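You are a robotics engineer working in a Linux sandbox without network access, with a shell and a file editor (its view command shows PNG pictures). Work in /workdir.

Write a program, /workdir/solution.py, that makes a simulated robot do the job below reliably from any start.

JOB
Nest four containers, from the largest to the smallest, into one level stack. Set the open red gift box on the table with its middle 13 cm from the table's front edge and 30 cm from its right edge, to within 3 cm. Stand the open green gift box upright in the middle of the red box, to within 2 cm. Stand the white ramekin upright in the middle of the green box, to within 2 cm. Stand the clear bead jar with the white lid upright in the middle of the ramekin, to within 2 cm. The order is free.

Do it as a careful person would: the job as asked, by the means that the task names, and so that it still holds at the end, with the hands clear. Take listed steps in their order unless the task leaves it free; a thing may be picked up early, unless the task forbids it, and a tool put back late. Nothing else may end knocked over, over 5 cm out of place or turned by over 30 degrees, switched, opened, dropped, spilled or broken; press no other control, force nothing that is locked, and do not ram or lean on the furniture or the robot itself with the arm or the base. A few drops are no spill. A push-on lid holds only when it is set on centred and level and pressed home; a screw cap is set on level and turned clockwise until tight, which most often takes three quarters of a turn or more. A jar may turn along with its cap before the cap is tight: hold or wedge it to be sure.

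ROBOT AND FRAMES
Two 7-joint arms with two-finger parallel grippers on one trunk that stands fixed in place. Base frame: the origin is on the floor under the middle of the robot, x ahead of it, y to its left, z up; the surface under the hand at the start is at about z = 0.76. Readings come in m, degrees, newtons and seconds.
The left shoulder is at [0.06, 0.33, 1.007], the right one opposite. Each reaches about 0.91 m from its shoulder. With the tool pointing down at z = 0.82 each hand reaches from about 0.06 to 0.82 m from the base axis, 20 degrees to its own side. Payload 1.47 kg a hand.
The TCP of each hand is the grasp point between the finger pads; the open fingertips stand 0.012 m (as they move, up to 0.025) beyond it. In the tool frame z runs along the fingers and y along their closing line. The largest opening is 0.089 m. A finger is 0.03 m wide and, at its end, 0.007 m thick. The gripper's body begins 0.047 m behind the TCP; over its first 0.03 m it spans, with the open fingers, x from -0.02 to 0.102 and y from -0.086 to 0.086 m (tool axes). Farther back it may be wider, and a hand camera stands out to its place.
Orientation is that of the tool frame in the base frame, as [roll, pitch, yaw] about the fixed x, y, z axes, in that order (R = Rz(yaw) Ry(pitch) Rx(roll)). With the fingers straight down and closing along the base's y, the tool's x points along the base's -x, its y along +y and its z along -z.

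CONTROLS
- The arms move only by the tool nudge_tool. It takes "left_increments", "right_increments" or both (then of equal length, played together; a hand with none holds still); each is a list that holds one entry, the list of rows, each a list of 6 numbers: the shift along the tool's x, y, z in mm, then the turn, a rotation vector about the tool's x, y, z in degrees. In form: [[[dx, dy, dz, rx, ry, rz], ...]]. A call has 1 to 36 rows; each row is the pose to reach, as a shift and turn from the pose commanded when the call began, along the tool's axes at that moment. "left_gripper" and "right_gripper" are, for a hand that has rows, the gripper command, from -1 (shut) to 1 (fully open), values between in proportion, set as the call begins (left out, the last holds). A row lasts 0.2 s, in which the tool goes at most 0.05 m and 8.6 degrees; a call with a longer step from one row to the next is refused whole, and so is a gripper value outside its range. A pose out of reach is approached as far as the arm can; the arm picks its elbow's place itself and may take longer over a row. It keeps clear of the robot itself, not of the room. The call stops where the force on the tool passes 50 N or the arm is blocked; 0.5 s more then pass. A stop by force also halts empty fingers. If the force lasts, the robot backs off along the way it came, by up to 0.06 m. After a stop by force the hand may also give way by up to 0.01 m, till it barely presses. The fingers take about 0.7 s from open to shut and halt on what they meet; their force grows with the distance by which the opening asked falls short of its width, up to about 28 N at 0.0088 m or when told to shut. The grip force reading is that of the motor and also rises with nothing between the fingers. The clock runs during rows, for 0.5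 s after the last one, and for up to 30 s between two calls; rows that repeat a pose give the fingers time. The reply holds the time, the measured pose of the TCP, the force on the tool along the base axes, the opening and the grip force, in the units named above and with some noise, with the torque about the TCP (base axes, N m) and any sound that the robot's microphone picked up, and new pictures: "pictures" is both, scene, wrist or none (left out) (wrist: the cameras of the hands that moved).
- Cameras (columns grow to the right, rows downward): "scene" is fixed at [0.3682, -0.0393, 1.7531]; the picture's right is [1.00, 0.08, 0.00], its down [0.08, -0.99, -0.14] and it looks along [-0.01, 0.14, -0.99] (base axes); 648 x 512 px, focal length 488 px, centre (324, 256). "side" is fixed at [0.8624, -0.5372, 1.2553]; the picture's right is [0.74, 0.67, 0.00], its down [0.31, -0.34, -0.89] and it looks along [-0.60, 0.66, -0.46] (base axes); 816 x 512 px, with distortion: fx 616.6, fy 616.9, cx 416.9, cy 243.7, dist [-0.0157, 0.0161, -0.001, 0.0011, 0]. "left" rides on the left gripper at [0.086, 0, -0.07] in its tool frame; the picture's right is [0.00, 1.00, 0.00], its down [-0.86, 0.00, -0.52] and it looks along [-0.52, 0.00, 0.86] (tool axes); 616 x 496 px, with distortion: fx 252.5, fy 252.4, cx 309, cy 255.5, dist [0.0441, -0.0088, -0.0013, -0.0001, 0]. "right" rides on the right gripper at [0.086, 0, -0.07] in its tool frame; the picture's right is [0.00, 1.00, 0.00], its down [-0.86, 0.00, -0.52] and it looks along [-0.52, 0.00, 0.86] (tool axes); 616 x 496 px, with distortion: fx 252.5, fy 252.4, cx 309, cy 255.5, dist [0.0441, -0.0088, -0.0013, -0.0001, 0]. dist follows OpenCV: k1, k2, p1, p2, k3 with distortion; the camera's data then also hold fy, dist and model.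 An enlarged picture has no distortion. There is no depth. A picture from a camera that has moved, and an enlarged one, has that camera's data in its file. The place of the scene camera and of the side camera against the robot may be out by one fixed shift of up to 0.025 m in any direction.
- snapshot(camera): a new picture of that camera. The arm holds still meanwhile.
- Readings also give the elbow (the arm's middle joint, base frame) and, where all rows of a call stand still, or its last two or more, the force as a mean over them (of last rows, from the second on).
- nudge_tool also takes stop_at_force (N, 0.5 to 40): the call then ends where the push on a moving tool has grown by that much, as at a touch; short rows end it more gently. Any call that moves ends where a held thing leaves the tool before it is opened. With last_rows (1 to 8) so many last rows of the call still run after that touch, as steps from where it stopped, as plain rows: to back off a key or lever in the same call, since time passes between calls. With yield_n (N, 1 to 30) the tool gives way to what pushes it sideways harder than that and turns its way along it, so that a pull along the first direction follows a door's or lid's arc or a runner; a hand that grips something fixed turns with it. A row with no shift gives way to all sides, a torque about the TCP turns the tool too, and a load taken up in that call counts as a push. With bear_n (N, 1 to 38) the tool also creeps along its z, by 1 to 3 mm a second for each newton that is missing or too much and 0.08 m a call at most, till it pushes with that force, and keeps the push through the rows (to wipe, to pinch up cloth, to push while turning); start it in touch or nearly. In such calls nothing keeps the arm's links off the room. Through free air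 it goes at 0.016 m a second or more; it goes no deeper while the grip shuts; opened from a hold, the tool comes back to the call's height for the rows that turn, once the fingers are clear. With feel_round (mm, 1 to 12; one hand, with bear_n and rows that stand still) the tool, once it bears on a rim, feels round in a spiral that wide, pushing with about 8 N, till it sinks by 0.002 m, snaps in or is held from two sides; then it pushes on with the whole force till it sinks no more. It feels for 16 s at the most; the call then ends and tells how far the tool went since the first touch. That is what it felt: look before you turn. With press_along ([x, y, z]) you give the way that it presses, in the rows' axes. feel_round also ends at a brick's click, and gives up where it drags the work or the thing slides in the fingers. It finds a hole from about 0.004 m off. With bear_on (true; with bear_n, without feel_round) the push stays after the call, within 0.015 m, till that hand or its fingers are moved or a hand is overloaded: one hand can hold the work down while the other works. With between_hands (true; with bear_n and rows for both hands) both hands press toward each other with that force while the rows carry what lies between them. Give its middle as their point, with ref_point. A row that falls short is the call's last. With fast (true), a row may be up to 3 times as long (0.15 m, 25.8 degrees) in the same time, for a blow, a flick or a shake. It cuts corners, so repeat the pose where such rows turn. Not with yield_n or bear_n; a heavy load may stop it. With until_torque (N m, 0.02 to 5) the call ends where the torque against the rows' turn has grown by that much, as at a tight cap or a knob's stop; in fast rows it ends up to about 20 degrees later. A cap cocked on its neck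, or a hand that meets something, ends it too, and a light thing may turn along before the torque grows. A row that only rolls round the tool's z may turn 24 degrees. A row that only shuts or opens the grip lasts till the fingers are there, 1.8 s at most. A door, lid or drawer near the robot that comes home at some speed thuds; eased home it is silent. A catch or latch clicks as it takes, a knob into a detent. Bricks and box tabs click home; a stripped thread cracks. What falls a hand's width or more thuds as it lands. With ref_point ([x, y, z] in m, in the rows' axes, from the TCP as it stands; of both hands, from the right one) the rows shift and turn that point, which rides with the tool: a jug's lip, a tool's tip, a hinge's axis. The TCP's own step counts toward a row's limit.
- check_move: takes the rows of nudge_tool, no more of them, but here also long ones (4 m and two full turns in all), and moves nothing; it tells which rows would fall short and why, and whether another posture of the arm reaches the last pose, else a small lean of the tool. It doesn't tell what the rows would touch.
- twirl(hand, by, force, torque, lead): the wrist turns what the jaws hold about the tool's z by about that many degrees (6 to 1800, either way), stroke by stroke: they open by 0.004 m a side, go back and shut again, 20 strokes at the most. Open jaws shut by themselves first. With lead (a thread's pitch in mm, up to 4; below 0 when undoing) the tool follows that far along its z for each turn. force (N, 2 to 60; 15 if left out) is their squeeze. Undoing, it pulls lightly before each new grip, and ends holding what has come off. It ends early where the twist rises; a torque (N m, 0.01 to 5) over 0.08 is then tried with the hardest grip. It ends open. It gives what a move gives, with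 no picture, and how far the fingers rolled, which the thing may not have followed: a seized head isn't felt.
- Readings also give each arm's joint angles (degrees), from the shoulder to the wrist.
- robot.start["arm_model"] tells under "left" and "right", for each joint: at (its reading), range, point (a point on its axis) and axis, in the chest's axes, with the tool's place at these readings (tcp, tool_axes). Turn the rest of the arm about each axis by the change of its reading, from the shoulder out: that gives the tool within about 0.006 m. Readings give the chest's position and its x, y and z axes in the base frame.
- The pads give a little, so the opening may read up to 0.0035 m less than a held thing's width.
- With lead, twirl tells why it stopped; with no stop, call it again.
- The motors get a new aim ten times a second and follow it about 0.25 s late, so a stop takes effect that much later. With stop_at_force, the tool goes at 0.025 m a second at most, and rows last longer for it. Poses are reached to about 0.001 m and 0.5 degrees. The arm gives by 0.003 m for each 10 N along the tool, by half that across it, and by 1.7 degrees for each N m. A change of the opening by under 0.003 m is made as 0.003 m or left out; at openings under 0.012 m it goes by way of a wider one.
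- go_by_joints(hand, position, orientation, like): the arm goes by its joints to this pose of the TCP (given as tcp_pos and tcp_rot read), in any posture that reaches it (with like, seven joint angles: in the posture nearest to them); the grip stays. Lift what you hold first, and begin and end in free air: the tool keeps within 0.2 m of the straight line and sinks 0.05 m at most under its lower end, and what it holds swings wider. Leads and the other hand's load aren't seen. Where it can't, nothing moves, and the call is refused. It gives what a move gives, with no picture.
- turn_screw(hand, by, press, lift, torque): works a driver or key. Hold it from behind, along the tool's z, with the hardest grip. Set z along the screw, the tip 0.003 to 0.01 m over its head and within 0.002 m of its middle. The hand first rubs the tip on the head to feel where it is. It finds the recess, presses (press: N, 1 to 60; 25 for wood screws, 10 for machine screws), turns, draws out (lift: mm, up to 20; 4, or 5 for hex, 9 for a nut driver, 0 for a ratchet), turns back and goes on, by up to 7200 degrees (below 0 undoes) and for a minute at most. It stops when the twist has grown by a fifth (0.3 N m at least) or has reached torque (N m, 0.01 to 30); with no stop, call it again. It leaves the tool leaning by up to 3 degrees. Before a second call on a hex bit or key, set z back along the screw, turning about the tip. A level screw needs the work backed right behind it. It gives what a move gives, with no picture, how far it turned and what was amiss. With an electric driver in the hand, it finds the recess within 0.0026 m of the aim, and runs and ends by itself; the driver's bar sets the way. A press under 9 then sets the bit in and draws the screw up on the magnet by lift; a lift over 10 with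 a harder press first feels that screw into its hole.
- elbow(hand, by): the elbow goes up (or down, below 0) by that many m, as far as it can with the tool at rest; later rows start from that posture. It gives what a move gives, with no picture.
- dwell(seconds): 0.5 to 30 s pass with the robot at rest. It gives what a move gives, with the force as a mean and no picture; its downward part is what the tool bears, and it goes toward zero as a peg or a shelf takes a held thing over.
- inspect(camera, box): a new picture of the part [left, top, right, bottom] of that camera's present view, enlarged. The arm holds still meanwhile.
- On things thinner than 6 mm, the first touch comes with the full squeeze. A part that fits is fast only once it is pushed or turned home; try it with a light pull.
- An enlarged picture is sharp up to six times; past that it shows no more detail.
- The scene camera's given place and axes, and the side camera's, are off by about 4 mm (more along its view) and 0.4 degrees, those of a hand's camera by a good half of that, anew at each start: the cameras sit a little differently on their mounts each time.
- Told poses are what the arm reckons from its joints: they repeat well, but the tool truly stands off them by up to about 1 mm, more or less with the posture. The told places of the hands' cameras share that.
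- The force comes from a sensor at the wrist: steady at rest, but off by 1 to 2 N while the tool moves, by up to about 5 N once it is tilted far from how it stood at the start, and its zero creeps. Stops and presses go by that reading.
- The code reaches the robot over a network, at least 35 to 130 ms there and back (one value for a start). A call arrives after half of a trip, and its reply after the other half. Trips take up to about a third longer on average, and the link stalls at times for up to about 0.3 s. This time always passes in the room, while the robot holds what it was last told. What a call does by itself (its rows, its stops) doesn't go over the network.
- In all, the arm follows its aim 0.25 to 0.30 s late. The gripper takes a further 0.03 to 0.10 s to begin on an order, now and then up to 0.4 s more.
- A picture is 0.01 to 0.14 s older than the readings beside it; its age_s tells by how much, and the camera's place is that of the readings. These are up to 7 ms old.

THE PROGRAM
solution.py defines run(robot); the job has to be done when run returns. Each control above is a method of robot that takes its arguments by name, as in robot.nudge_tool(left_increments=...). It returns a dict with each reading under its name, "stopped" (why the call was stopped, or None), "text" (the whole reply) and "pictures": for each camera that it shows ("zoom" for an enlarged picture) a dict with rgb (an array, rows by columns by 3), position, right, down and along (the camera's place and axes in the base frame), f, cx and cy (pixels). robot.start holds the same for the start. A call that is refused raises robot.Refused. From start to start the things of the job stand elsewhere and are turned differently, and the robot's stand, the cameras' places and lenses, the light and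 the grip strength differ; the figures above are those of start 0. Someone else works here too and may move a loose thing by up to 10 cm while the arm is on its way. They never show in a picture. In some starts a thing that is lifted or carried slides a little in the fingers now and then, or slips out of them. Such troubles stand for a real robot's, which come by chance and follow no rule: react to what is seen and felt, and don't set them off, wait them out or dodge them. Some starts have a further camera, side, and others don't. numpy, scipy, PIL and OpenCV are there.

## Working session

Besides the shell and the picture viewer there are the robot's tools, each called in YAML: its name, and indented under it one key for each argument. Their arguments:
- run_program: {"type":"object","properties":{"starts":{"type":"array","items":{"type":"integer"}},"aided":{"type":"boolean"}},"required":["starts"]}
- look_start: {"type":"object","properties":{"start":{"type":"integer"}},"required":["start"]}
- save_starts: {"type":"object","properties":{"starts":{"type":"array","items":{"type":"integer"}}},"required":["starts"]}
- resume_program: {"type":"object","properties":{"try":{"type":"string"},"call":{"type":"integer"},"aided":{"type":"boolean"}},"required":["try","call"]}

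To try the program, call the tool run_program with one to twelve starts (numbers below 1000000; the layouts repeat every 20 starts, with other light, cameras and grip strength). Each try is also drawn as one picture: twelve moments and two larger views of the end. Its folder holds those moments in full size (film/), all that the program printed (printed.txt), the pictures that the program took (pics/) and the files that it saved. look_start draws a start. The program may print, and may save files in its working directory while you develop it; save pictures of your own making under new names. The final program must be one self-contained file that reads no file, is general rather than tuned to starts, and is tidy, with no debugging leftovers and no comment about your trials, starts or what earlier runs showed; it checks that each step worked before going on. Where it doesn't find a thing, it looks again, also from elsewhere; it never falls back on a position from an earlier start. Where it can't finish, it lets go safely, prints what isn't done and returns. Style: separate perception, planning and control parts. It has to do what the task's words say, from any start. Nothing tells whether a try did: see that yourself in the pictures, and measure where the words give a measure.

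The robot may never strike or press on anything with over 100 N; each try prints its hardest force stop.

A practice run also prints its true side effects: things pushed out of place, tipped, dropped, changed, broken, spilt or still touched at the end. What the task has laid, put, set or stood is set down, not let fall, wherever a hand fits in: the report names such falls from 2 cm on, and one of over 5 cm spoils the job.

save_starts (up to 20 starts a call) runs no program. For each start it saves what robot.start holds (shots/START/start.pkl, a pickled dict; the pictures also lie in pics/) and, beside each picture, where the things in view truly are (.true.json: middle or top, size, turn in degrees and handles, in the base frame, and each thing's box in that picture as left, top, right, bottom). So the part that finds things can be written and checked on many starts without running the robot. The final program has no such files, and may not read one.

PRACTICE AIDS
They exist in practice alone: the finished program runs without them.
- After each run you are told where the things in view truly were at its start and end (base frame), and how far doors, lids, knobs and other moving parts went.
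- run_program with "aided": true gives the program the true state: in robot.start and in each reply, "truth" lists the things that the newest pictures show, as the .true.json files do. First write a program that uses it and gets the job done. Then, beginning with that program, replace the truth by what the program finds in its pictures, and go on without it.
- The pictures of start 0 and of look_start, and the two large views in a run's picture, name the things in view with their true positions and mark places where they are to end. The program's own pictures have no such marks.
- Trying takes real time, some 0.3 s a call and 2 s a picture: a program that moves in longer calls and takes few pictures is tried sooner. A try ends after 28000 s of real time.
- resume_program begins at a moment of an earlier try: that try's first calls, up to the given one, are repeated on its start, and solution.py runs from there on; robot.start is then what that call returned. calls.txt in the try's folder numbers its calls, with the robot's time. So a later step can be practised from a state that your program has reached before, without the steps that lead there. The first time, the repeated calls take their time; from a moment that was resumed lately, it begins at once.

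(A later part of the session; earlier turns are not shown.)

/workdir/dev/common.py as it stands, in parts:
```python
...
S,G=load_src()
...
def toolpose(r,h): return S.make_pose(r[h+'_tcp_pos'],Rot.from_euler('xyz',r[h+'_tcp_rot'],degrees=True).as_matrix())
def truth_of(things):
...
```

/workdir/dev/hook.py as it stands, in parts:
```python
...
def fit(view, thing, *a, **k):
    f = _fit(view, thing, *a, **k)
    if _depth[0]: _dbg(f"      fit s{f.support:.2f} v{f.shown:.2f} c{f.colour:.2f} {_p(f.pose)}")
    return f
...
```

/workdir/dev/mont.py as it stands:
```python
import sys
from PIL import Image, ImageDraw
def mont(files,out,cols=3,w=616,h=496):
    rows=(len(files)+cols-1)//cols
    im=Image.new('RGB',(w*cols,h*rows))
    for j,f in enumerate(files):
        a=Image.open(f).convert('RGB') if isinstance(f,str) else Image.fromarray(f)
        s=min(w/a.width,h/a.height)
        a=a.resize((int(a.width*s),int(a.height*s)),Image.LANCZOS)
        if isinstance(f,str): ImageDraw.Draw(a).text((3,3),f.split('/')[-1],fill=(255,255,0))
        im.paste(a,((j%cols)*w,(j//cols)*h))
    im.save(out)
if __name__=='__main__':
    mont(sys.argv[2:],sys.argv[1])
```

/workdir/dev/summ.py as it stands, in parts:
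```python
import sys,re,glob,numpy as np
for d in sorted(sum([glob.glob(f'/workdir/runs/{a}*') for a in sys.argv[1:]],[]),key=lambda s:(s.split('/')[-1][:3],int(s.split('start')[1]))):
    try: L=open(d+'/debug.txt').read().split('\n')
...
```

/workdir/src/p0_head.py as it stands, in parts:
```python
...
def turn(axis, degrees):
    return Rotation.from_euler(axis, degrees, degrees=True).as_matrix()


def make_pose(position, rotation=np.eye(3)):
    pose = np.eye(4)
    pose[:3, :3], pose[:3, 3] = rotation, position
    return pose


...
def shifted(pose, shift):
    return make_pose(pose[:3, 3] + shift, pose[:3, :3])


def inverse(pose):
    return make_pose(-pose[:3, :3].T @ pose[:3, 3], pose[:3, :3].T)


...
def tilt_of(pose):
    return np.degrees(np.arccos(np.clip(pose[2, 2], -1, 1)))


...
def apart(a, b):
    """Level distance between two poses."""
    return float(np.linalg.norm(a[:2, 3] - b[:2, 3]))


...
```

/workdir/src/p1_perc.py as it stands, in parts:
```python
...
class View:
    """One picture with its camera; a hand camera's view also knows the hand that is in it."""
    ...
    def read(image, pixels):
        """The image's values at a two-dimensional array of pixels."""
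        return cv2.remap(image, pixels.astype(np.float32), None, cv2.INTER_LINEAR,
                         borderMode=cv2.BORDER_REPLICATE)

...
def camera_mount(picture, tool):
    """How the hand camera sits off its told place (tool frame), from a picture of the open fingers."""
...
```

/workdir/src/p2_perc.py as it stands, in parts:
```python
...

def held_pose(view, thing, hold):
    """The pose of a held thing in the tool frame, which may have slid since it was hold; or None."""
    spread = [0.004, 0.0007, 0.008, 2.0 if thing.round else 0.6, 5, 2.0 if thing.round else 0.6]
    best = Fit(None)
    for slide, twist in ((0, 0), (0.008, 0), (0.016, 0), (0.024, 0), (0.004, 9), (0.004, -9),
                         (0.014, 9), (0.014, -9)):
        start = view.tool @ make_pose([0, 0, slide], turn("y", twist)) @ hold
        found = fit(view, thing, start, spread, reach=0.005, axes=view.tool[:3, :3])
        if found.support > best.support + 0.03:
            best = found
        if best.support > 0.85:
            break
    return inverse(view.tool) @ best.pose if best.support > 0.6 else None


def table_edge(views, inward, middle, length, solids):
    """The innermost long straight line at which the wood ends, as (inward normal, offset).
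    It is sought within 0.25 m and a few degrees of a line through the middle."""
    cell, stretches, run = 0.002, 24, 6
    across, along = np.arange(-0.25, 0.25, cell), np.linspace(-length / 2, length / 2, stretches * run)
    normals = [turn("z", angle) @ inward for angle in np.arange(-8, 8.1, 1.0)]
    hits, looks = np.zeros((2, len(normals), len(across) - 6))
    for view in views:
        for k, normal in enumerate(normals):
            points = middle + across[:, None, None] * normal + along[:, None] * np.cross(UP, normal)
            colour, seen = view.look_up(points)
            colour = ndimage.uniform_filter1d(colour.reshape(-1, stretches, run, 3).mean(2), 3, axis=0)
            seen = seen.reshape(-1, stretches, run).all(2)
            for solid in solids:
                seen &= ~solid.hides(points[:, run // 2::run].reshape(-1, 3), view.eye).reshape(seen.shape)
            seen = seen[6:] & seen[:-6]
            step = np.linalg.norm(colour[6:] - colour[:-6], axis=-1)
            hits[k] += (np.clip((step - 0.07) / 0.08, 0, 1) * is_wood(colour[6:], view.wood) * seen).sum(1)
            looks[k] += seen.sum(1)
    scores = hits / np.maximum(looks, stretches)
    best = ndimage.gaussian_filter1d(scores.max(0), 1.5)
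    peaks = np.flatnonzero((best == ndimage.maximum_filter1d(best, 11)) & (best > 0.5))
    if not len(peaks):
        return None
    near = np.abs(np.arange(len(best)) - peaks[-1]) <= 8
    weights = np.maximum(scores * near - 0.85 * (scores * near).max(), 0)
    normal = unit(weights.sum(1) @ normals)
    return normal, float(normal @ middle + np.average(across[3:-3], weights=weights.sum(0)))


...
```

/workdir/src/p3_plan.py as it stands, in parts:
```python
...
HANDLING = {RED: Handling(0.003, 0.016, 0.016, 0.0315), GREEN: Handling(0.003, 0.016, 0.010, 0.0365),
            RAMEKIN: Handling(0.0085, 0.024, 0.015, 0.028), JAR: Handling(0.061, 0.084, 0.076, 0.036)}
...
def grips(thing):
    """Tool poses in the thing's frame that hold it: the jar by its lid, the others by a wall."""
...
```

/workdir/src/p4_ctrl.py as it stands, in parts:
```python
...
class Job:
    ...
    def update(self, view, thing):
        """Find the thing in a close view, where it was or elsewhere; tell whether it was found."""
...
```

```bash
cd /workdir; python - <<'E'
s=open('src/p2_perc.py').read()
old=s[s.index("def held_pose"):s.index("def table_edge")]
s=s.replace(old,'''def held_pose(view, thing, hold, blockers=()):
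    """The pose of a held thing in the tool frame, given how it last sat there; or None.
    It may since have slid along the pads or swung about the line on which they close."""
    spread = [0.004, 0.0007, 0.008, 2.0 if thing.round else 0.6, 5, 2.0 if thing.round else 0.6]
    best, best_evidence = None, 0.0
    for slide in (0, 0.007, -0.007, 0.014, 0.021, 0.028):
        for swing in (0, 8, -8, 16, -16):
            start = view.tool @ make_pose([0, 0, slide], turn("y", swing)) @ hold
            found = fit(view, thing, start, spread, blockers, reach=0.005, axes=view.tool[:3, :3])
            evidence = found.shown * (found.support - 0.6)
            if evidence > best_evidence * 1.05:
                best, best_evidence = found, evidence
    return None if best is None else inverse(view.tool) @ best.pose


''')
open('src/p2_perc.py','w').write(s)
E
cd dev; cat >> common.py <<'E'
def replay(run):
    """yield (index, view, truth poses, raw truth, width) for each wrist snapshot of a logged run"""
    L=pickle.load(open(f'/workdir/runs/{run}/log.pkl','rb')); st=dict(L[0][2])
    M={h:S.camera_mount(st['pictures'][h],toolpose(st,h)) for h in('left','right')}
    for i,(name,kw,r) in enumerate(L):
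        if name=='nudge_tool': st.update({k:v for k,v in r.items() if k.startswith(('left_','right_'))})
        if name=='snapshot' and kw['camera']!='scene':
            h=kw['camera']; yield i,(lambda r=r,h=h,t=toolpose(st,h),w=st[h+'_width']:S.View(r['pictures'][h],t,w,M[h])),truth_of(r.get('truth',[])),r.get('truth',[]),st[h+'_width']
E
cat > t14.py <<'E'
from common import *
runs=sorted(os.path.basename(d) for a in sys.argv[1:] for d in glob.glob(f'/workdir/runs/{a}*'))
err={}
for run in runs:
    for i,mk,T,raw,w in replay(run):
        if not(w<0.0095 or 0.058<w<0.063): continue
        v=mk(); near=[t for t in S.THINGS if t.name in T and abs(S.HANDLING[t].width-w)<0.003]
        th=min(near,key=lambda t:S.apart(T[t.name],v.tool)+abs(T[t.name][2,3]+0.04-v.tool[2,3])*2)
        true=S.inverse(v.tool)@T[th.name]
        nominal=true.copy(); g=S.grips(th)[0]; nominal[2,3]=min(nominal[2,3],S.inverse(g)[2,3]+0.002)
        for prior in (nominal,S.shifted(true,[0,0,-0.018])):
            t0=time.time(); h=S.held_pose(v,th,prior); dt=time.time()-t0
            if h is None: print(run,i,th.name,'None'); continue
            e=(h-true)[:3,3]*1000; err.setdefault(th.name,[]).append(e)
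            if np.abs(e).max()>3: print(run,i,th.name,e.round(1),round(S.tilt_of(v.tool@h),1))
for k,e in err.items(): e=np.array(e); print(k,len(e),e.mean(0).round(2),e.std(0).round(2),np.abs(e).max(0).round(1))
print(dt)
E
python t14.py 005 006
```

```text
005_start3 28 red box [-14.4   0.2   0.8] 16.2
005_start3 90 bead jar [-10.1   1.9   3.1] 7.4
005_start3 92 bead jar [-5.9  4.8 -0. ] 8.1
005_start3 92 bead jar [-6.4  4.7  0.3] 8.0
005_start3 94 bead jar [-6.   4.4  0.5] 9.0
005_start3 94 bead jar [-14.7   0.3   5.8] 7.1
005_start4 82 bead jar [-5.7  0.8  3.1] 6.6
005_start4 82 bead jar [-6.1  0.9  3.2] 6.4
006_start0 83 bead jar [-15.    0.8   6.1] 7.7
006_start0 85 bead jar [-8.2 -3.6  1.6] 8.4
006_start0 85 bead jar [-9.9 -3.   2.7] 8.1
006_start0 87 bead jar [-17.5   1.2   6.5] 5.8
006_start1 28 red box [-12.8   0.   -5.3] 16.0
006_start1 28 red box [-4.3  0.2  2. ] 15.6
006_start1 30 red box [-13.4  -0.1  -5.3] 16.0
006_start1 30 red box [-5.   0.1  2.1] 15.8
006_start1 98 bead jar [-6.6 -1.   3.9] 4.7
006_start1 100 bead jar [-8.6  0.2  3.7] 5.8
006_start1 100 bead jar [-8.8  0.2  3.8] 5.7
006_start2 90 bead jar [-6.5 -0.3  5.4] 6.0
006_start2 90 bead jar [-6.9 -0.3  5.6] 5.8
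006_start2 92 bead jar [-7.5 -0.5  5.6] 5.5
006_start5 42 green box [-0.7 -0.7 -3.2] 0.3
006_start5 42 green box [-0.7 -0.7 -3.2] 0.4
006_start5 82 bead jar [-4.3  1.1  3.3] 4.0
006_start5 82 bead jar [-4.5  1.1  3.3] 4.0
006_start5 84 bead jar [-6.4  1.   1.7] 1.7
006_start5 84 bead jar [-6.4  1.   1.8] 1.7
006_start5 86 bead jar [-6.7  0.2  1.4] 0.3
006_start5 86 bead jar [-3.9  0.3 -1.2] 4.2
006_start6 28 red box [-14.8   0.4  -0.8] 16.0
006_start6 90 bead jar [-10.7  -1.1   5.4] 7.6
006_start6 92 bead jar [-13.4   0.6   6.5] 7.0
006_start6 92 bead jar [-14.    0.6   6.9] 6.8
006_start6 94 bead jar [-14.7   0.7   7.5] 5.4
006_start6 94 bead jar [-15.5   0.7   7.8] 5.3
006_start7 91 bead jar [-8.7 -0.8  4.6] 4.0
006_start8 91 bead jar [-7.3  0.2  3.1] 5.9
006_start8 91 bead jar [-7.5  0.2  3.2] 5.8
006_start8 93 bead jar [-8.6  1.2  3.1] 6.1
006_start8 93 bead jar [-8.9  1.1  3.2] 6.0
006_start9 93 bead jar [-6.  -0.8  3.6] 5.9
006_start9 93 bead jar [-6.5 -0.8  3.7] 5.8
006_start9 95 bead jar [-8.7 -0.8  4.8] 5.2
006_start9 97 bead jar [-7.8  0.1  4.1] 4.4
006_start9 97 bead jar [-7.5  0.2  3.9] 4.5
red box 34 [-2.11 -0.07 -0.09] [4.44 0.27 1.52] [14.8  0.6  5.3]
green box 60 [ 0.11  0.03 -0.69] [0.7  0.47 0.68] [1.5 0.9 3.2]
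ramekin 48 [-0.02 -0.01 -0.32] [0.47 0.38 0.46] [1.2 0.7 1.5]
bead jar 60 [-5.92  0.3   2.62] [4.5  1.39 2.25] [17.5  4.8  7.8]
0.1423342227935791
```

```bash
cd /workdir && ls && ls runs && cat build.sh && wc -l src/*.py && cat src/p0_head.py src/p1_perc.py
```

```text
build.sh
dev
pics
runs
shots
solution.py
src
start0
002_start0
003_start0
003_start8
004_start11
004_start4
004_start8
005_start3
005_start4
006_start0
006_start1
006_start2
006_start5
006_start6
006_start7
006_start8
006_start9
#!/bin/bash
cd /workdir; cat src/p*.py > solution.py
if [ "$1" = dev ]; then cat dev/hook.py >> solution.py; fi
python -c "import ast;ast.parse(open('solution.py').read())"; wc -l solution.py
  261 src/p0_head.py
  198 src/p1_perc.py
  179 src/p2_perc.py
  227 src/p3_plan.py
  371 src/p4_ctrl.py
 1236 total
"""Nest a red box, a green box, a ramekin and a bead jar into one stack.

The file has four parts: the shapes of the things and of the hand, perception
(outline search and edge fitting in the pictures), planning (grasps, goals and
carrying heights) and control (arm moves and the checked steps of the job).
Lengths are in metres, poses are 4 x 4 matrices in the base frame, and a thing's
own frame sits in the middle of its underside with z up.
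"""
import cv2
import numpy as np
from scipy import ndimage
from scipy.spatial.transform import Rotation

TABLE_Z = 0.76
FROM_FRONT, FROM_RIGHT = 0.13, 0.30
UP = np.array([0.0, 0.0, 1.0])


# ---------------------------------------------------------------------------
# Geometry and shapes
# ---------------------------------------------------------------------------

def unit(v):
    return v / np.maximum(np.linalg.norm(v, axis=-1, keepdims=True), 1e-12)


def turn(axis, degrees):
    return Rotation.from_euler(axis, degrees, degrees=True).as_matrix()


def make_pose(position, rotation=np.eye(3)):
    pose = np.eye(4)
    pose[:3, :3], pose[:3, 3] = rotation, position
    return pose


def upright(x, y, z, yaw=0.0):
    return make_pose([x, y, z], turn("z", yaw))


def shifted(pose, shift):
    return make_pose(pose[:3, 3] + shift, pose[:3, :3])


def inverse(pose):
    return make_pose(-pose[:3, :3].T @ pose[:3, 3], pose[:3, :3].T)


def transform(pose, points):
    return np.asarray(points) @ pose[:3, :3].T + pose[:3, 3]


def yaw_of(pose):
    return np.degrees(np.arctan2(pose[1, 0], pose[0, 0]))


def tilt_of(pose):
    return np.degrees(np.arccos(np.clip(pose[2, 2], -1, 1)))


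def wrap(degrees, period=360.0):
    return (degrees + period / 2) % period - period / 2


def apart(a, b):
    """Level distance between two poses."""
    return float(np.linalg.norm(a[:2, 3] - b[:2, 3]))


def top_of(thing, pose):
    """The height of the thing's highest point."""
    return pose[2, 3] + thing.height * pose[2, 2] + thing.radius * np.sin(np.radians(tilt_of(pose)))


def turned_like(thing, pose, other):
    """The same placing of a symmetric thing, with its axes as near to the other's as can be."""
    change = yaw_of(inverse(pose) @ other)
    return pose @ upright(0, 0, 0, change if thing.round else change - wrap(change, thing.period))


def compass(count):
    """Level unit vectors, evenly spread."""
    angles = np.arange(count) * 2 * np.pi / count
    return np.stack([np.cos(angles), np.sin(angles), np.zeros(count)], 1)


class Solid:
    """A convex body given by its faces; the first face is its top."""

    def __init__(self, normals, offsets):
        self.normals, self.offsets = np.asarray(normals, float), np.asarray(offsets, float)

    @classmethod
    def block(cls, low, high):
        axes = np.eye(3)[::-1]
        return cls(np.vstack([axes, -axes]), np.r_[high[::-1], -np.array(low[::-1])])

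    @classmethod
    def drum(cls, radius, height):
        return cls(np.vstack([UP, -UP, compass(16)]), np.r_[height, 0, [radius] * 16])

    def at(self, pose, margin=0.0):
        normals = self.normals @ pose[:3, :3].T
        return Solid(normals, self.offsets + normals @ pose[:3, 3] + margin)

    def distance(self, points):
        return (points @ self.normals.T - self.offsets).max(-1)

    def hides(self, points, eye):
        """Which points it hides from the eye; what lies within it shows through its top."""
        room = self.offsets - points @ self.normals.T
        rate = (eye - points) @ self.normals.T
        crossing = room / np.where(np.abs(rate) < 1e-9, 1e-9, rate)
        leaving = np.where(rate > -1e-9, crossing, np.inf)
        entering = np.where(rate > -1e-9, -np.inf, crossing).max(1)
        met = np.maximum(entering, 0) < np.minimum(leaving.min(1), 1)
        return met & ~((entering <= 0) & (leaving.argmin(1) == 0))


class Box:
    """An open card box, white inside; x runs along its longer side."""

    wall, floor = 0.003, 0.004
    lining = 0.0008          # from the outer face to where the rim turns from colour to white
    round, hollow = False, True
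    darkest = -0.9           # log brightness of its white parts against the table top

    def __init__(self, name, length, width, height, channel, contrast):
        self.name, self.height, self.contrast = name, height, contrast
        self.half = np.array([length, width]) / 2
        self.radius = float(np.linalg.norm(self.half))
        self.period = 90.0 if length == width else 180.0
        self.solid = Solid.block([*-self.half, 0], [*self.half, height])
        self.tint = np.eye(3)[2] - np.eye(3)[channel]
        self.paint = np.eye(3)[channel] - np.eye(3)[1 - channel]
        self.sharp = (1 - np.eye(3)[channel]) / 2

    def rim(self, per_side):
        """Points, tangents and outward normals of the line where the rim turns white."""
        half = np.r_[self.half - self.lining, 0]
        along = np.linspace(-0.92, 0.92, per_side)[:, None]
        parts = []
        for out in compass(4).round():
            tangent = np.cross(UP, out)
            points = out * half + along * tangent * half + UP * self.height
            parts.append([points, np.tile(tangent, (per_side, 1)), np.tile(out, (per_side, 1))])
        return [np.vstack(part) for part in zip(*parts)]

    def outside(self, points):
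        """Level distance of points in its own frame from its outline; below 0 within it."""
        return (np.abs(points[..., :2]) - self.half).max(-1)

    def rings(self):
        points, _, outward = self.rim(10)
        return [(points, outward, 0)]

    def edges(self, eye):
        """Visible edge points, their tangents, outward directions and kinds, in its own frame."""
        points, tangents, outward = self.rim(36)
        return points, tangents, outward, np.zeros(len(points), int)


class Round:
    """A round thing, outlined by rounded rings: (radius, height, roundness) of each."""

    round = True
    period = 360.0
    paint = None

    def __init__(self, name, radius, height, top, bottom, tint, contrast, wall=0.0, floor=0.0):
        self.name, self.radius, self.height, self.contrast = name, radius, height, contrast
        self.top, self.bottom, self.wall, self.floor = top, bottom, wall, floor
        self.hollow = wall > 0
        self.darkest = -0.9 if self.hollow else 0.0
        self.solid = Solid.drum(radius, height)
        self.tint = np.array(tint, float)

    def outside(self, points):
        """Level distance of points in its own frame from its outline; below 0 within it."""
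        return np.linalg.norm(points[..., :2], axis=-1) - self.radius

    def rings(self):
        """Level outlines, and whether each shows on the far (-1) or near (1) side."""
        out = compass(32)
        return [(out * (radius + bend) + UP * z, out, side)
                for (radius, z, bend), side in ((self.top, -1), (self.bottom, 1))]

    def edges(self, eye):
        """Visible edge points, their tangents, outward directions and kinds, in its own frame."""
        out = compass(96)
        tangents = np.cross(UP, out)
        flank = unit(out * (self.top[1] - self.bottom[1])
                     - UP * (self.top[0] + self.top[2] - self.bottom[0] - self.bottom[2]))
        parts = []
        for ring, sign in ((self.top, 1), (self.bottom, 1), (self.top, -1))[:2 + self.hollow]:
            centres = out * ring[0] + UP * ring[1]
            sight = unit(eye - centres)
            normal = unit(np.cross(tangents, sight))
            facing = (flank * sight).sum(1)
            if sign < 0:
                shown = facing > 0.05
            else:
                shown = facing > 0.05 if ring is self.bottom else facing < -0.02
            points = centres + sign * ring[2] * normal
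            parts.append([points[shown], tangents[shown], normal[shown],
                          np.full(shown.sum(), 1 if sign > 0 else 2)])
        return [np.concatenate(part) for part in zip(*parts)]


class OpenFingers:
    """The outline of the fully open fingers as the hand camera sees it, in the tool frame."""

    height, tint, sharp, paint = 0.0, -np.ones(3) / 3, -np.ones(3) / 3, np.zeros(3)
    round = False
    # One finger's outer edge, its tip, and the end and back of its pad: from, to, outward.
    lines = [((0.016, 0.0512, 0.0075), (0.016, 0.0512, -0.004), (0, 1, 0)),
             ((0.016, 0.0472, 0.0091), (0.016, 0.0502, 0.0091), (0, 0, 1)),
             ((0.010, 0.0450, 0.0114), (-0.011, 0.0450, 0.0114), (0, -1, 0)),
             ((-0.0157, 0.0450, 0.007), (-0.0157, 0.0450, -0.020), (0, -1, 0))]

    def edges(self, eye):
        parts = []
        for mirror in np.array([[1, 1, 1], [1, -1, 1]]):
            for start, end, out in np.array(self.lines) * mirror:
                parts.append([np.linspace(start, end, 14), np.tile(unit(end - start), (14, 1)),
                              np.tile(out, (14, 1)), np.zeros(14, int)])
        return [np.concatenate(part) for part in zip(*parts)]


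RED = Box("red box", 0.140, 0.140, 0.042, channel=0, contrast=0.14)
GREEN = Box("green box", 0.130, 0.100, 0.052, channel=1, contrast=0.0)
RAMEKIN = Round("ramekin", 0.045, 0.046, top=(0.0427, 0.0450, 0.0023), bottom=(0.0388, 0.0034, 0.004),
                tint=(-1, 0, 1), contrast=0.12, wall=0.0085, floor=0.008)
JAR = Round("bead jar", 0.031, 0.084, top=(0.0295, 0.0832, 0.001), bottom=(0.0303, 0.0728, 0.0005),
            tint=(-0.5, 0, 1), contrast=0.2)
THINGS = (RED, GREEN, RAMEKIN, JAR)


def fingertip(width):
    """How far the fingertips stand beyond the TCP at this opening."""
    return 0.0235 - 0.0115 * (width / 0.089) ** 2.5


def hand_blocks(width):
    """The fingers, their links and the palm, as (low, high) corners in the tool frame."""
    tip, gap = fingertip(width), width / 2
    blocks = [([-0.025, -0.06, -0.12], [0.025, 0.06, -0.047])]
    for reach, thick, near, far in ((0.016, 0.007, 0, 0.017), (0.016, 0.0125, 0.017, 0.040),
                                    (0.018, 0.016, 0.040, 0.050), (0.018, 0.027, 0.050, 0.059),
                                    (0.018, 0.042, 0.059, 0.075)):
        blocks.append(([-reach, gap, tip - far], [reach, gap + thick, tip - near]))
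        blocks.append(([-reach, -gap - thick, tip - far], [reach, -gap, tip - near]))
    return blocks



def hand_points(width):
    """Points on the leading faces of the fingers, the palm, the camera and the housing."""
    housing = [([0.06, -0.022, -0.09], [0.102, 0.022, -0.056]), ([-0.07, -0.03, -0.15], [0.06, 0.03, -0.09])]
    return np.array([(x, y, high[2]) for low, high in hand_blocks(width) + housing
                     for x in np.linspace(low[0], high[0], 3) for y in np.linspace(low[1], high[1], 3)])

# ---------------------------------------------------------------------------
# Perception
# ---------------------------------------------------------------------------

class View:
    """One picture with its camera; a hand camera's view also knows the hand that is in it."""

    def __init__(self, picture, tool=None, width=None, mount=np.eye(4)):
        self.rgb = np.asarray(picture["rgb"], np.float32)
        self.log = np.log(cv2.GaussianBlur(self.rgb, (0, 0), 0.7) + 12)
        self.eye = np.asarray(picture["position"], float)
        self.axes = unit(np.array([picture[k] for k in ("right", "down", "along")], float))
        self.focal = np.array([picture["f"], picture.get("fy", picture["f"])], float)
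        self.centre = np.array([picture["cx"], picture["cy"]], float) - 0.5
        self.dist = np.r_[np.asarray(picture.get("dist", []), float), np.zeros(5)][:5]
        self.size = np.array(self.rgb.shape[1::-1])
        self.tool = tool
        self.free = np.ones(self.rgb.shape[:2], np.float32)
        if tool is not None:
            correction = tool @ mount @ inverse(tool)
            self.eye, self.axes = transform(correction, self.eye), self.axes @ correction[:3, :3].T
            for low, high in hand_blocks(width):
                corners = np.array(np.meshgrid(*zip(np.array(low) - 0.002, np.array(high) + 0.002)))
                corners = corners.reshape(3, -1).T
                corners[:, 2] = np.maximum(corners[:, 2], -0.056)
                pixels = self.project(transform(tool, corners))[0]
                cv2.fillConvexPoly(self.free, cv2.convexHull(pixels.round().astype(np.int32)), 0.0)
        self.wood = wood_colour(self)

    def project(self, points):
        """Pixels of the points, and whether each lies in the picture."""
        local = (np.asarray(points) - self.eye) @ self.axes.T
        depth = np.maximum(local[..., 2], 1e-3)
        x, y = local[..., 0] / depth, local[..., 1] / depth
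        r2 = np.minimum(x * x + y * y, 3.0)
        k1, k2, p1, p2, k3 = self.dist
        gain = 1 + r2 * (k1 + r2 * (k2 + r2 * k3))
        bent = np.stack([x * gain + 2 * p1 * x * y + p2 * (r2 + 2 * x * x),
                         y * gain + 2 * p2 * x * y + p1 * (r2 + 2 * y * y)], -1)
        pixels = np.clip(bent * self.focal + self.centre, -5000, 5000)
        inside = (local[..., 2] > 0.01) & (r2 < 3.0) & ((pixels > 3) & (pixels < self.size - 4)).all(-1)
        return pixels, inside

    @staticmethod
    def read(image, pixels):
        """The image's values at a two-dimensional array of pixels."""
        return cv2.remap(image, pixels.astype(np.float32), None, cv2.INTER_LINEAR,
                         borderMode=cv2.BORDER_REPLICATE)

    def look_up(self, points):
        """Log colours at a two-dimensional array of points, and whether each is in sight."""
        pixels, inside = self.project(points)
        return self.read(self.log, pixels), inside & (self.read(self.free, pixels) > 0.99)


def level_grid(low, high, cell, z):
    xs, ys = np.arange(low[0], high[0], cell), np.arange(low[1], high[1], cell)
    return np.stack(np.meshgrid(xs, ys, [z], indexing="ij"), -1)[:, :, 0]


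def search(view, thing, base_z, low=(0.05, -0.7), high=(0.95, 0.7), count=3):
    """Poses at which the outline of the upright thing best matches the view."""
    cell, sectors = 0.003, 24
    pad = int(thing.radius / cell) + 2
    layers = []
    for points, outward, side in thing.rings():
        grid = level_grid(np.array(low) - pad * cell, np.array(high) + pad * cell, cell,
                          base_z + points[0, 2])
        colour, seen = view.look_up(grid)
        seen = ndimage.binary_erosion(seen)
        tint = cv2.GaussianBlur((colour @ thing.tint).astype(np.float32), (0, 0), 0.7)
        slope = np.stack(np.gradient(tint), -1)
        steep = np.linalg.norm(slope, axis=-1) + 1e-6
        maps = []
        for out in compass(sectors)[:, :2]:
            match = np.clip(steep / 0.06, 0, 1) * np.clip((-(slope @ out) / steep - 0.75) / 0.15, 0, 1)
            shown = seen & (side * ((view.eye[:2] - grid[..., :2]) @ out) >= 0)
            maps.append(((match * shown).astype(np.float32), shown.astype(np.float32)))
        layers.append((points, outward, maps))
    rows, columns = np.array(grid.shape[:2]) - 2 * pad
    best, best_yaw = np.zeros((2, rows, columns), np.float32)
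    for yaw in [0.0] if thing.round else np.arange(0, thing.period, 4.0):
        total, shown = np.zeros((2, rows, columns), np.float32)
        rotation = turn("z", yaw)
        for points, outward, maps in layers:
            for point, out in zip(points @ rotation.T, outward @ rotation.T):
                i, j = pad + np.round(point[:2] / cell).astype(int)
                match, seen = maps[int(round(np.arctan2(out[1], out[0]) / (2 * np.pi) * sectors)) % sectors]
                total += match[i:i + rows, j:j + columns]
                shown += seen[i:i + rows, j:j + columns]
        score = total / np.maximum(shown, 0.75 * len(layers[0][0]))
        best_yaw[score > best] = yaw
        best = np.maximum(best, score)
    peaks = np.argwhere((best == ndimage.maximum_filter(best, 9)) & (best > 0.35))
    peaks = sorted(peaks, key=lambda peak: -best[tuple(peak)])[:count]
    return [upright(*grid[i + pad, j + pad, :2], base_z, best_yaw[i, j]) for i, j in peaks]


class Fit:
    """A thing's pose as fitted to one view, with the share of its outline that bears it out."""

    def __init__(self, pose, support=0.0, shown=0.0, colour=0.0):
        self.pose, self.support, self.shown, self.colour = pose, support, shown, colour

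    @property
    def merit(self):
        return self.support * min(1.0, self.shown / 0.6) ** 0.5


def edge_samples(view, thing, pose, blockers):
    """The thing's visible edge points with their pixels, image normals and pixels per metre."""
    points, tangents, outward, kinds = thing.edges(transform(inverse(pose), view.eye))
    whole = max(len(points), 1)
    points, tangents, outward = transform(pose, points), tangents @ pose[:3, :3].T, outward @ pose[:3, :3].T
    pixels, keep = view.project(points)
    if keep.any():
        keep &= view.read(view.free, pixels[None])[0] > 0.99
    for solid in blockers:
        keep &= ~solid.hides(points, view.eye)
    points, pixels, tangents, outward = points[keep], pixels[keep], tangents[keep], outward[keep]
    along = unit(view.project(points + 1e-4 * tangents)[0] - pixels)
    normals = along[:, ::-1] * [1, -1]
    scale = ((view.project(points + 1e-4 * outward)[0] - pixels) * normals).sum(1) / 1e-4
    return points, pixels, normals * np.sign(scale)[:, None], kinds[keep], keep.sum() / whole


def edge_offsets(view, thing, pixels, normals, kinds, reach, by_tint):
    """For each sample, how far along its normal the nearest strong edge lies, and its strength."""
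    steps = np.arange(-np.ceil(reach.max()) - 3, np.ceil(reach.max()) + 3.01, 0.5)
    line = pixels[:, None] + steps[None, :, None] * normals[:, None]
    side = (normals[:, ::-1] * [1, -1])[:, None]
    profile = sum(view.read(view.rgb, line + k * side) for k in (-1.5, 0, 1.5)) / 3
    level = ndimage.uniform_filter1d(profile.mean(-1), 17, axis=1)[..., None] + 20
    slope = ndimage.gaussian_filter1d(profile, 1.6, axis=1, order=1) * 2 / level
    paling = -ndimage.gaussian_filter1d(np.log(profile + 12) @ thing.tint, 2.6, axis=1, order=1) * 2
    if thing.round:
        contrast = np.linalg.norm(slope, axis=-1) / np.sqrt(3)
        outline = np.maximum(paling, 0) * 2 + contrast * 0.3 if by_tint else contrast + np.maximum(paling, 0) * 0.7
        response = np.where(kinds[:, None] == 1, outline, slope.mean(-1))
    else:
        response = paling * 1.5 if by_tint else -slope @ thing.sharp
    response = response * (view.read(view.free, line) > 0.5)
    inner = response[:, 1:-1]
    peak = (inner >= response[:, :-2]) & (inner > response[:, 2:])
    nearness = np.clip(1 - 0.5 * (steps[1:-1] / reach[:, None]) ** 2, 0, 1) * (np.abs(steps[1:-1]) <= reach[:, None])
    rating = np.sqrt(np.maximum(inner, 0)) * peak * nearness
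    index = rating.argmax(1)
    row = np.arange(len(index))
    before, at, after = response[row, index], response[row, index + 1], response[row, index + 2]
    offsets = steps[index + 1] + 0.25 * (before - after) / np.minimum(before - 2 * at + after, -1e-9)
    found = rating[row, index] > 0
    return np.where(found, offsets, 0), np.where(found, at, 0)


def fit(view, thing, start, spread, blockers=(), reach=0.008, axes=np.eye(3)):
    """Fit the thing's edges to the view. Spread tells how far it may be from the start:
    along the three axes, then about them in degrees."""
    pose = start.copy()
    frame = np.kron(np.eye(2), axes)
    stiffness = frame @ np.diag(1 / np.r_[spread[:3], np.radians(spread[3:])] ** 2) @ frame.T
    moved = np.zeros(6)
    passes = [(r, True) for r in (reach, reach * 0.6) if r > 0.003] + [(0.003, False), (0.002, False), (0.0015, False)]
    for span, by_tint in passes:
        points, pixels, normals, kinds, shown = edge_samples(view, thing, pose, blockers)
        if len(points) < 12:
            return Fit(start)
        zoom = view.focal[0] / ((points - view.eye) @ view.axes[2])
        window = np.clip(span * zoom, 2.5, 30)
        offsets, strength = edge_offsets(view, thing, pixels, normals, kinds, window, by_tint)
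        middle = transform(pose, UP * thing.height)
        by_shift = np.stack([((view.project(points + 1e-4 * axis)[0] - pixels) * normals).sum(1) / 1e-4
                             for axis in np.eye(3)], 1)
        jacobian = np.hstack([by_shift, np.cross(points - middle, by_shift)])
        trust = np.clip((strength - 0.01) / 0.04, 0, 1) * 1.5
        step = np.zeros(6)
        for softness in (1.0, 0.6, 0.4, 0.3, 0.2, 0.2):
            weight = trust / (1 + ((offsets - jacobian @ step) / np.maximum(softness * window, 0.6)) ** 2) ** 2
            step = np.linalg.solve(jacobian.T @ (jacobian * weight[:, None]) + stiffness,
                                   jacobian.T @ (weight * offsets) - stiffness @ moved)
        moved += step
        rotation = Rotation.from_rotvec(step[3:]).as_matrix()
        pose = make_pose(middle + step[:3] + rotation @ (pose[:3, 3] - middle), rotation @ pose[:3, :3])
    close = np.abs(offsets - jacobian @ step) < np.maximum(1.0, 0.0006 * zoom)
    support = float((close * np.clip((strength - 0.01) / 0.02, 0, 1)).mean())
    inside, outside = (view.read(view.log, (pixels + k * normals)[None])[0] for k in (-3.5, 2.0))
    colour = float(np.mean((outside - inside) @ (-thing.tint if thing.round else thing.paint)))
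    return Fit(pose, support, shown, colour)


def camera_mount(picture, tool):
    """How the hand camera sits off its told place (tool frame), from a picture of the open fingers."""
    view = View(picture)
    fits = [fit(view, OpenFingers(), shifted(tool, view.axes[2] * depth), [0.004, 0.004, 0.004, 0.05, 0.05, 0.05])
            for depth in (-0.004, 0.0, 0.004)]
    best = max(fits, key=lambda found: found.support)
    return inverse(best.pose) @ tool if best.support > 0.55 else None
```

```bash
cd /workdir && cat src/p2_perc.py
```

```text
def wood_colour(view):
    """The log colour of the bare table top in this view, or None."""
    colour, seen = view.look_up(level_grid((0.3, -0.35), (0.6, 0.45), 0.005, TABLE_Z))
    red, blue = colour[..., 0] - colour[..., 1], colour[..., 2] - colour[..., 1]
    woody = seen & (red > 0.02) & (red < 0.24) & (blue > -0.40) & (blue < -0.12)
    return np.median(colour[woody], 0) if woody.sum() > 50 else None


def against_wood(colour, wood):
    """Redness, blueness and brightness of log colours, relative to the table top."""
    change = colour - wood
    return change[..., 0] - change[..., 1], change[..., 2] - change[..., 1], change[..., 1]


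def is_wood(colour, wood):
    red, blue, bright = against_wood(colour, wood)
    return (np.abs(red) < 0.055) & (np.abs(blue) < 0.085) & (bright > -0.8) & (bright < 0.35)


def whiteness(view, thing, pose):
    """The share of the thing's top or opening that is as white as it should be."""
    reach = thing.radius if thing.round else np.r_[thing.half, 0]
    points = np.array([0.3, 0.55, 0.8])[:, None, None] * compass(16) * reach + UP * thing.height
    colour, seen = view.look_up(transform(pose, points))
    red, blue, bright = against_wood(colour[seen], view.wood)
    white = (red < -0.05) & (red > -0.22) & (blue > 0.11) & (blue < 0.34) & (bright > thing.darkest)
    return float(white.sum() / max(seen.sum(), 8))


STANDING = [0.01, 0.01, 0.0003, 0.1, 0.1, 6]
LEANING = [0.01, 0.01, 0.01, 8, 8, 6]


def nested_z(thing):
    """The height of the thing's underside in the finished stack."""
    return TABLE_Z + sum(lower.floor for lower in THINGS[:THINGS.index(thing)])


def at_rest(thing, pose):
    """The pose set exactly upright on the table or in the stack, if it is nearly so; else None."""
    z = min((TABLE_Z, nested_z(thing)), key=lambda height: abs(height - pose[2, 3]))
    if abs(z - pose[2, 3]) > 0.008 or tilt_of(pose) > 6:
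        return None
    return upright(*transform(pose, UP * thing.height)[:2], z, yaw_of(pose))


def sightings(view, thing, base_z, blockers=(), **area):
    """Fits of the thing, standing at this height, that have its outline and its colours."""
    if view.wood is None:
        return []
    fits = [fit(view, thing, start, STANDING, blockers) for start in search(view, thing, base_z, **area)]
    return [found for found in fits if found.merit > (0.55 if thing.round else 0.38)
            and found.colour > thing.contrast and whiteness(view, thing, found.pose) > 0.88]


def locate(views, thing):
    """Where on the table the views best agree that the thing stands, or None."""
    found = []
    for view in views:
        best = max(sightings(view, thing, TABLE_Z), key=lambda f: f.merit, default=None)
        if best is not None:
            found.append((best.merit * (0.5 if view.tool is None else 1.0), best.pose))
    if not found:
        return None
    votes = [weight + sum(w for w, other in found if apart(pose, other) < 0.04) for weight, pose in found]
    return found[int(np.argmax(votes))][1]


def track(view, thing, pose, blockers):
    """The pose of a thing that should be within a centimetre of where it was, or None."""
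    standing = at_rest(thing, pose)
    found = Fit(None) if standing is None else fit(view, thing, standing, STANDING, blockers)
    if found.support < 0.7:
        leaning = fit(view, thing, pose, LEANING, blockers)
        if leaning.support > found.support + 0.15:
            found = leaning
    return found.pose if found.support > 0.5 and found.shown > 0.12 else None


def seek(view, thing, blockers):
    """The pose of a thing anywhere in a close view, on the table or in the stack; or None."""
    found = [f for z in {TABLE_Z, nested_z(thing)} for f in sightings(view, thing, z, blockers)]
    return max(found, key=lambda f: f.merit).pose if found else None


def held_pose(view, thing, hold, blockers=()):
    """The pose of a held thing in the tool frame, given how it last sat there; or None.
    It may since have slid along the pads or swung about the line on which they close."""
    spread = [0.004, 0.0007, 0.008, 2.0 if thing.round else 0.6, 5, 2.0 if thing.round else 0.6]
    best, best_evidence = None, 0.0
    for slide in (0, 0.007, -0.007, 0.014, 0.021, 0.028):
        for swing in (0, 8, -8, 16, -16):
            start = view.tool @ make_pose([0, 0, slide], turn("y", swing)) @ hold
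            found = fit(view, thing, start, spread, blockers, reach=0.005, axes=view.tool[:3, :3])
            evidence = found.shown * (found.support - 0.6)
            if evidence > best_evidence * 1.05:
                best, best_evidence = found, evidence
    return None if best is None else inverse(view.tool) @ best.pose


def table_edge(views, inward, middle, length, solids):
    """The innermost long straight line at which the wood ends, as (inward normal, offset).
    It is sought within 0.25 m and a few degrees of a line through the middle."""
    cell, stretches, run = 0.002, 24, 6
    across, along = np.arange(-0.25, 0.25, cell), np.linspace(-length / 2, length / 2, stretches * run)
    normals = [turn("z", angle) @ inward for angle in np.arange(-8, 8.1, 1.0)]
    hits, looks = np.zeros((2, len(normals), len(across) - 6))
    for view in views:
        for k, normal in enumerate(normals):
            points = middle + across[:, None, None] * normal + along[:, None] * np.cross(UP, normal)
            colour, seen = view.look_up(points)
            colour = ndimage.uniform_filter1d(colour.reshape(-1, stretches, run, 3).mean(2), 3, axis=0)
            seen = seen.reshape(-1, stretches, run).all(2)
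            for solid in solids:
                seen &= ~solid.hides(points[:, run // 2::run].reshape(-1, 3), view.eye).reshape(seen.shape)
            seen = seen[6:] & seen[:-6]
            step = np.linalg.norm(colour[6:] - colour[:-6], axis=-1)
            hits[k] += (np.clip((step - 0.07) / 0.08, 0, 1) * is_wood(colour[6:], view.wood) * seen).sum(1)
            looks[k] += seen.sum(1)
    scores = hits / np.maximum(looks, stretches)
    best = ndimage.gaussian_filter1d(scores.max(0), 1.5)
    peaks = np.flatnonzero((best == ndimage.maximum_filter1d(best, 11)) & (best > 0.5))
    if not len(peaks):
        return None
    near = np.abs(np.arange(len(best)) - peaks[-1]) <= 8
    weights = np.maximum(scores * near - 0.85 * (scores * near).max(), 0)
    normal = unit(weights.sum(1) @ normals)
    return normal, float(normal @ middle + np.average(across[3:-3], weights=weights.sum(0)))


def table_corner(views, solids):
    """The pose of the table's front right corner, with x and y along its edges; or None."""
    views = [view for view in views if view.tool is not None and view.wood is not None]
    front = table_edge(views, np.eye(3)[0], np.array([0.22, 0.05, TABLE_Z]), 0.7, solids)
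    if front is None:
        return None
    right = table_edge(views, np.cross(UP, front[0]), np.array([front[1] + 0.16, -0.42, TABLE_Z]), 0.28, solids)
    if right is None:
        return None
    x, y = np.linalg.solve([front[0][:2], right[0][:2]], [front[1], right[1]])
    return upright(x, y, TABLE_Z, np.degrees(np.arctan2(front[0][1], front[0][0])))


class Clutter:
    """An upper bound on the height of whatever else stands on the table. A point is known to be
    free once a camera has seen bare wood behind it."""

    cell, low, high = 0.005, np.array([0.05, -0.7]), np.array([1.0, 0.7])
    levels = np.arange(0, 0.171, 0.01)

    def __init__(self):
        self.grid = level_grid(self.low, self.high, self.cell, TABLE_Z)
        self.heights = np.full(self.grid.shape[:2], self.levels[-1])

    def carve(self, view):
        if view.wood is None:
            return
        bare = is_wood(cv2.GaussianBlur(view.log, (0, 0), 1.0), view.wood) * view.free
        bare = cv2.erode(bare, np.ones((3, 3)))
        for row, points in zip(self.heights, self.grid):
            unknown = np.flatnonzero(row > 0)
            if len(unknown):
                pixels, inside = view.project(points[unknown, None] + self.levels[:, None] * UP)
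                free = inside & (view.read(bare, pixels) > 0.9)
                row[unknown] = np.minimum(row[unknown], np.where(free, self.levels, np.inf).min(1))

    def leave_out(self, thing, pose):
        """What stands at this place is one of the known things, not clutter."""
        self.heights[thing.outside(transform(inverse(pose), self.grid)) < 0.01] = 0

    def end_at(self, corner):
        self.heights[(transform(inverse(corner), self.grid)[..., :2] < 0.01).any(-1)] = 0

    def top(self, points):
        index = np.round((points[..., :2] - self.low) / self.cell).astype(int)
        index = np.clip(index, 0, np.array(self.heights.shape) - 1)
        return TABLE_Z + self.heights[index[..., 0], index[..., 1]]
```

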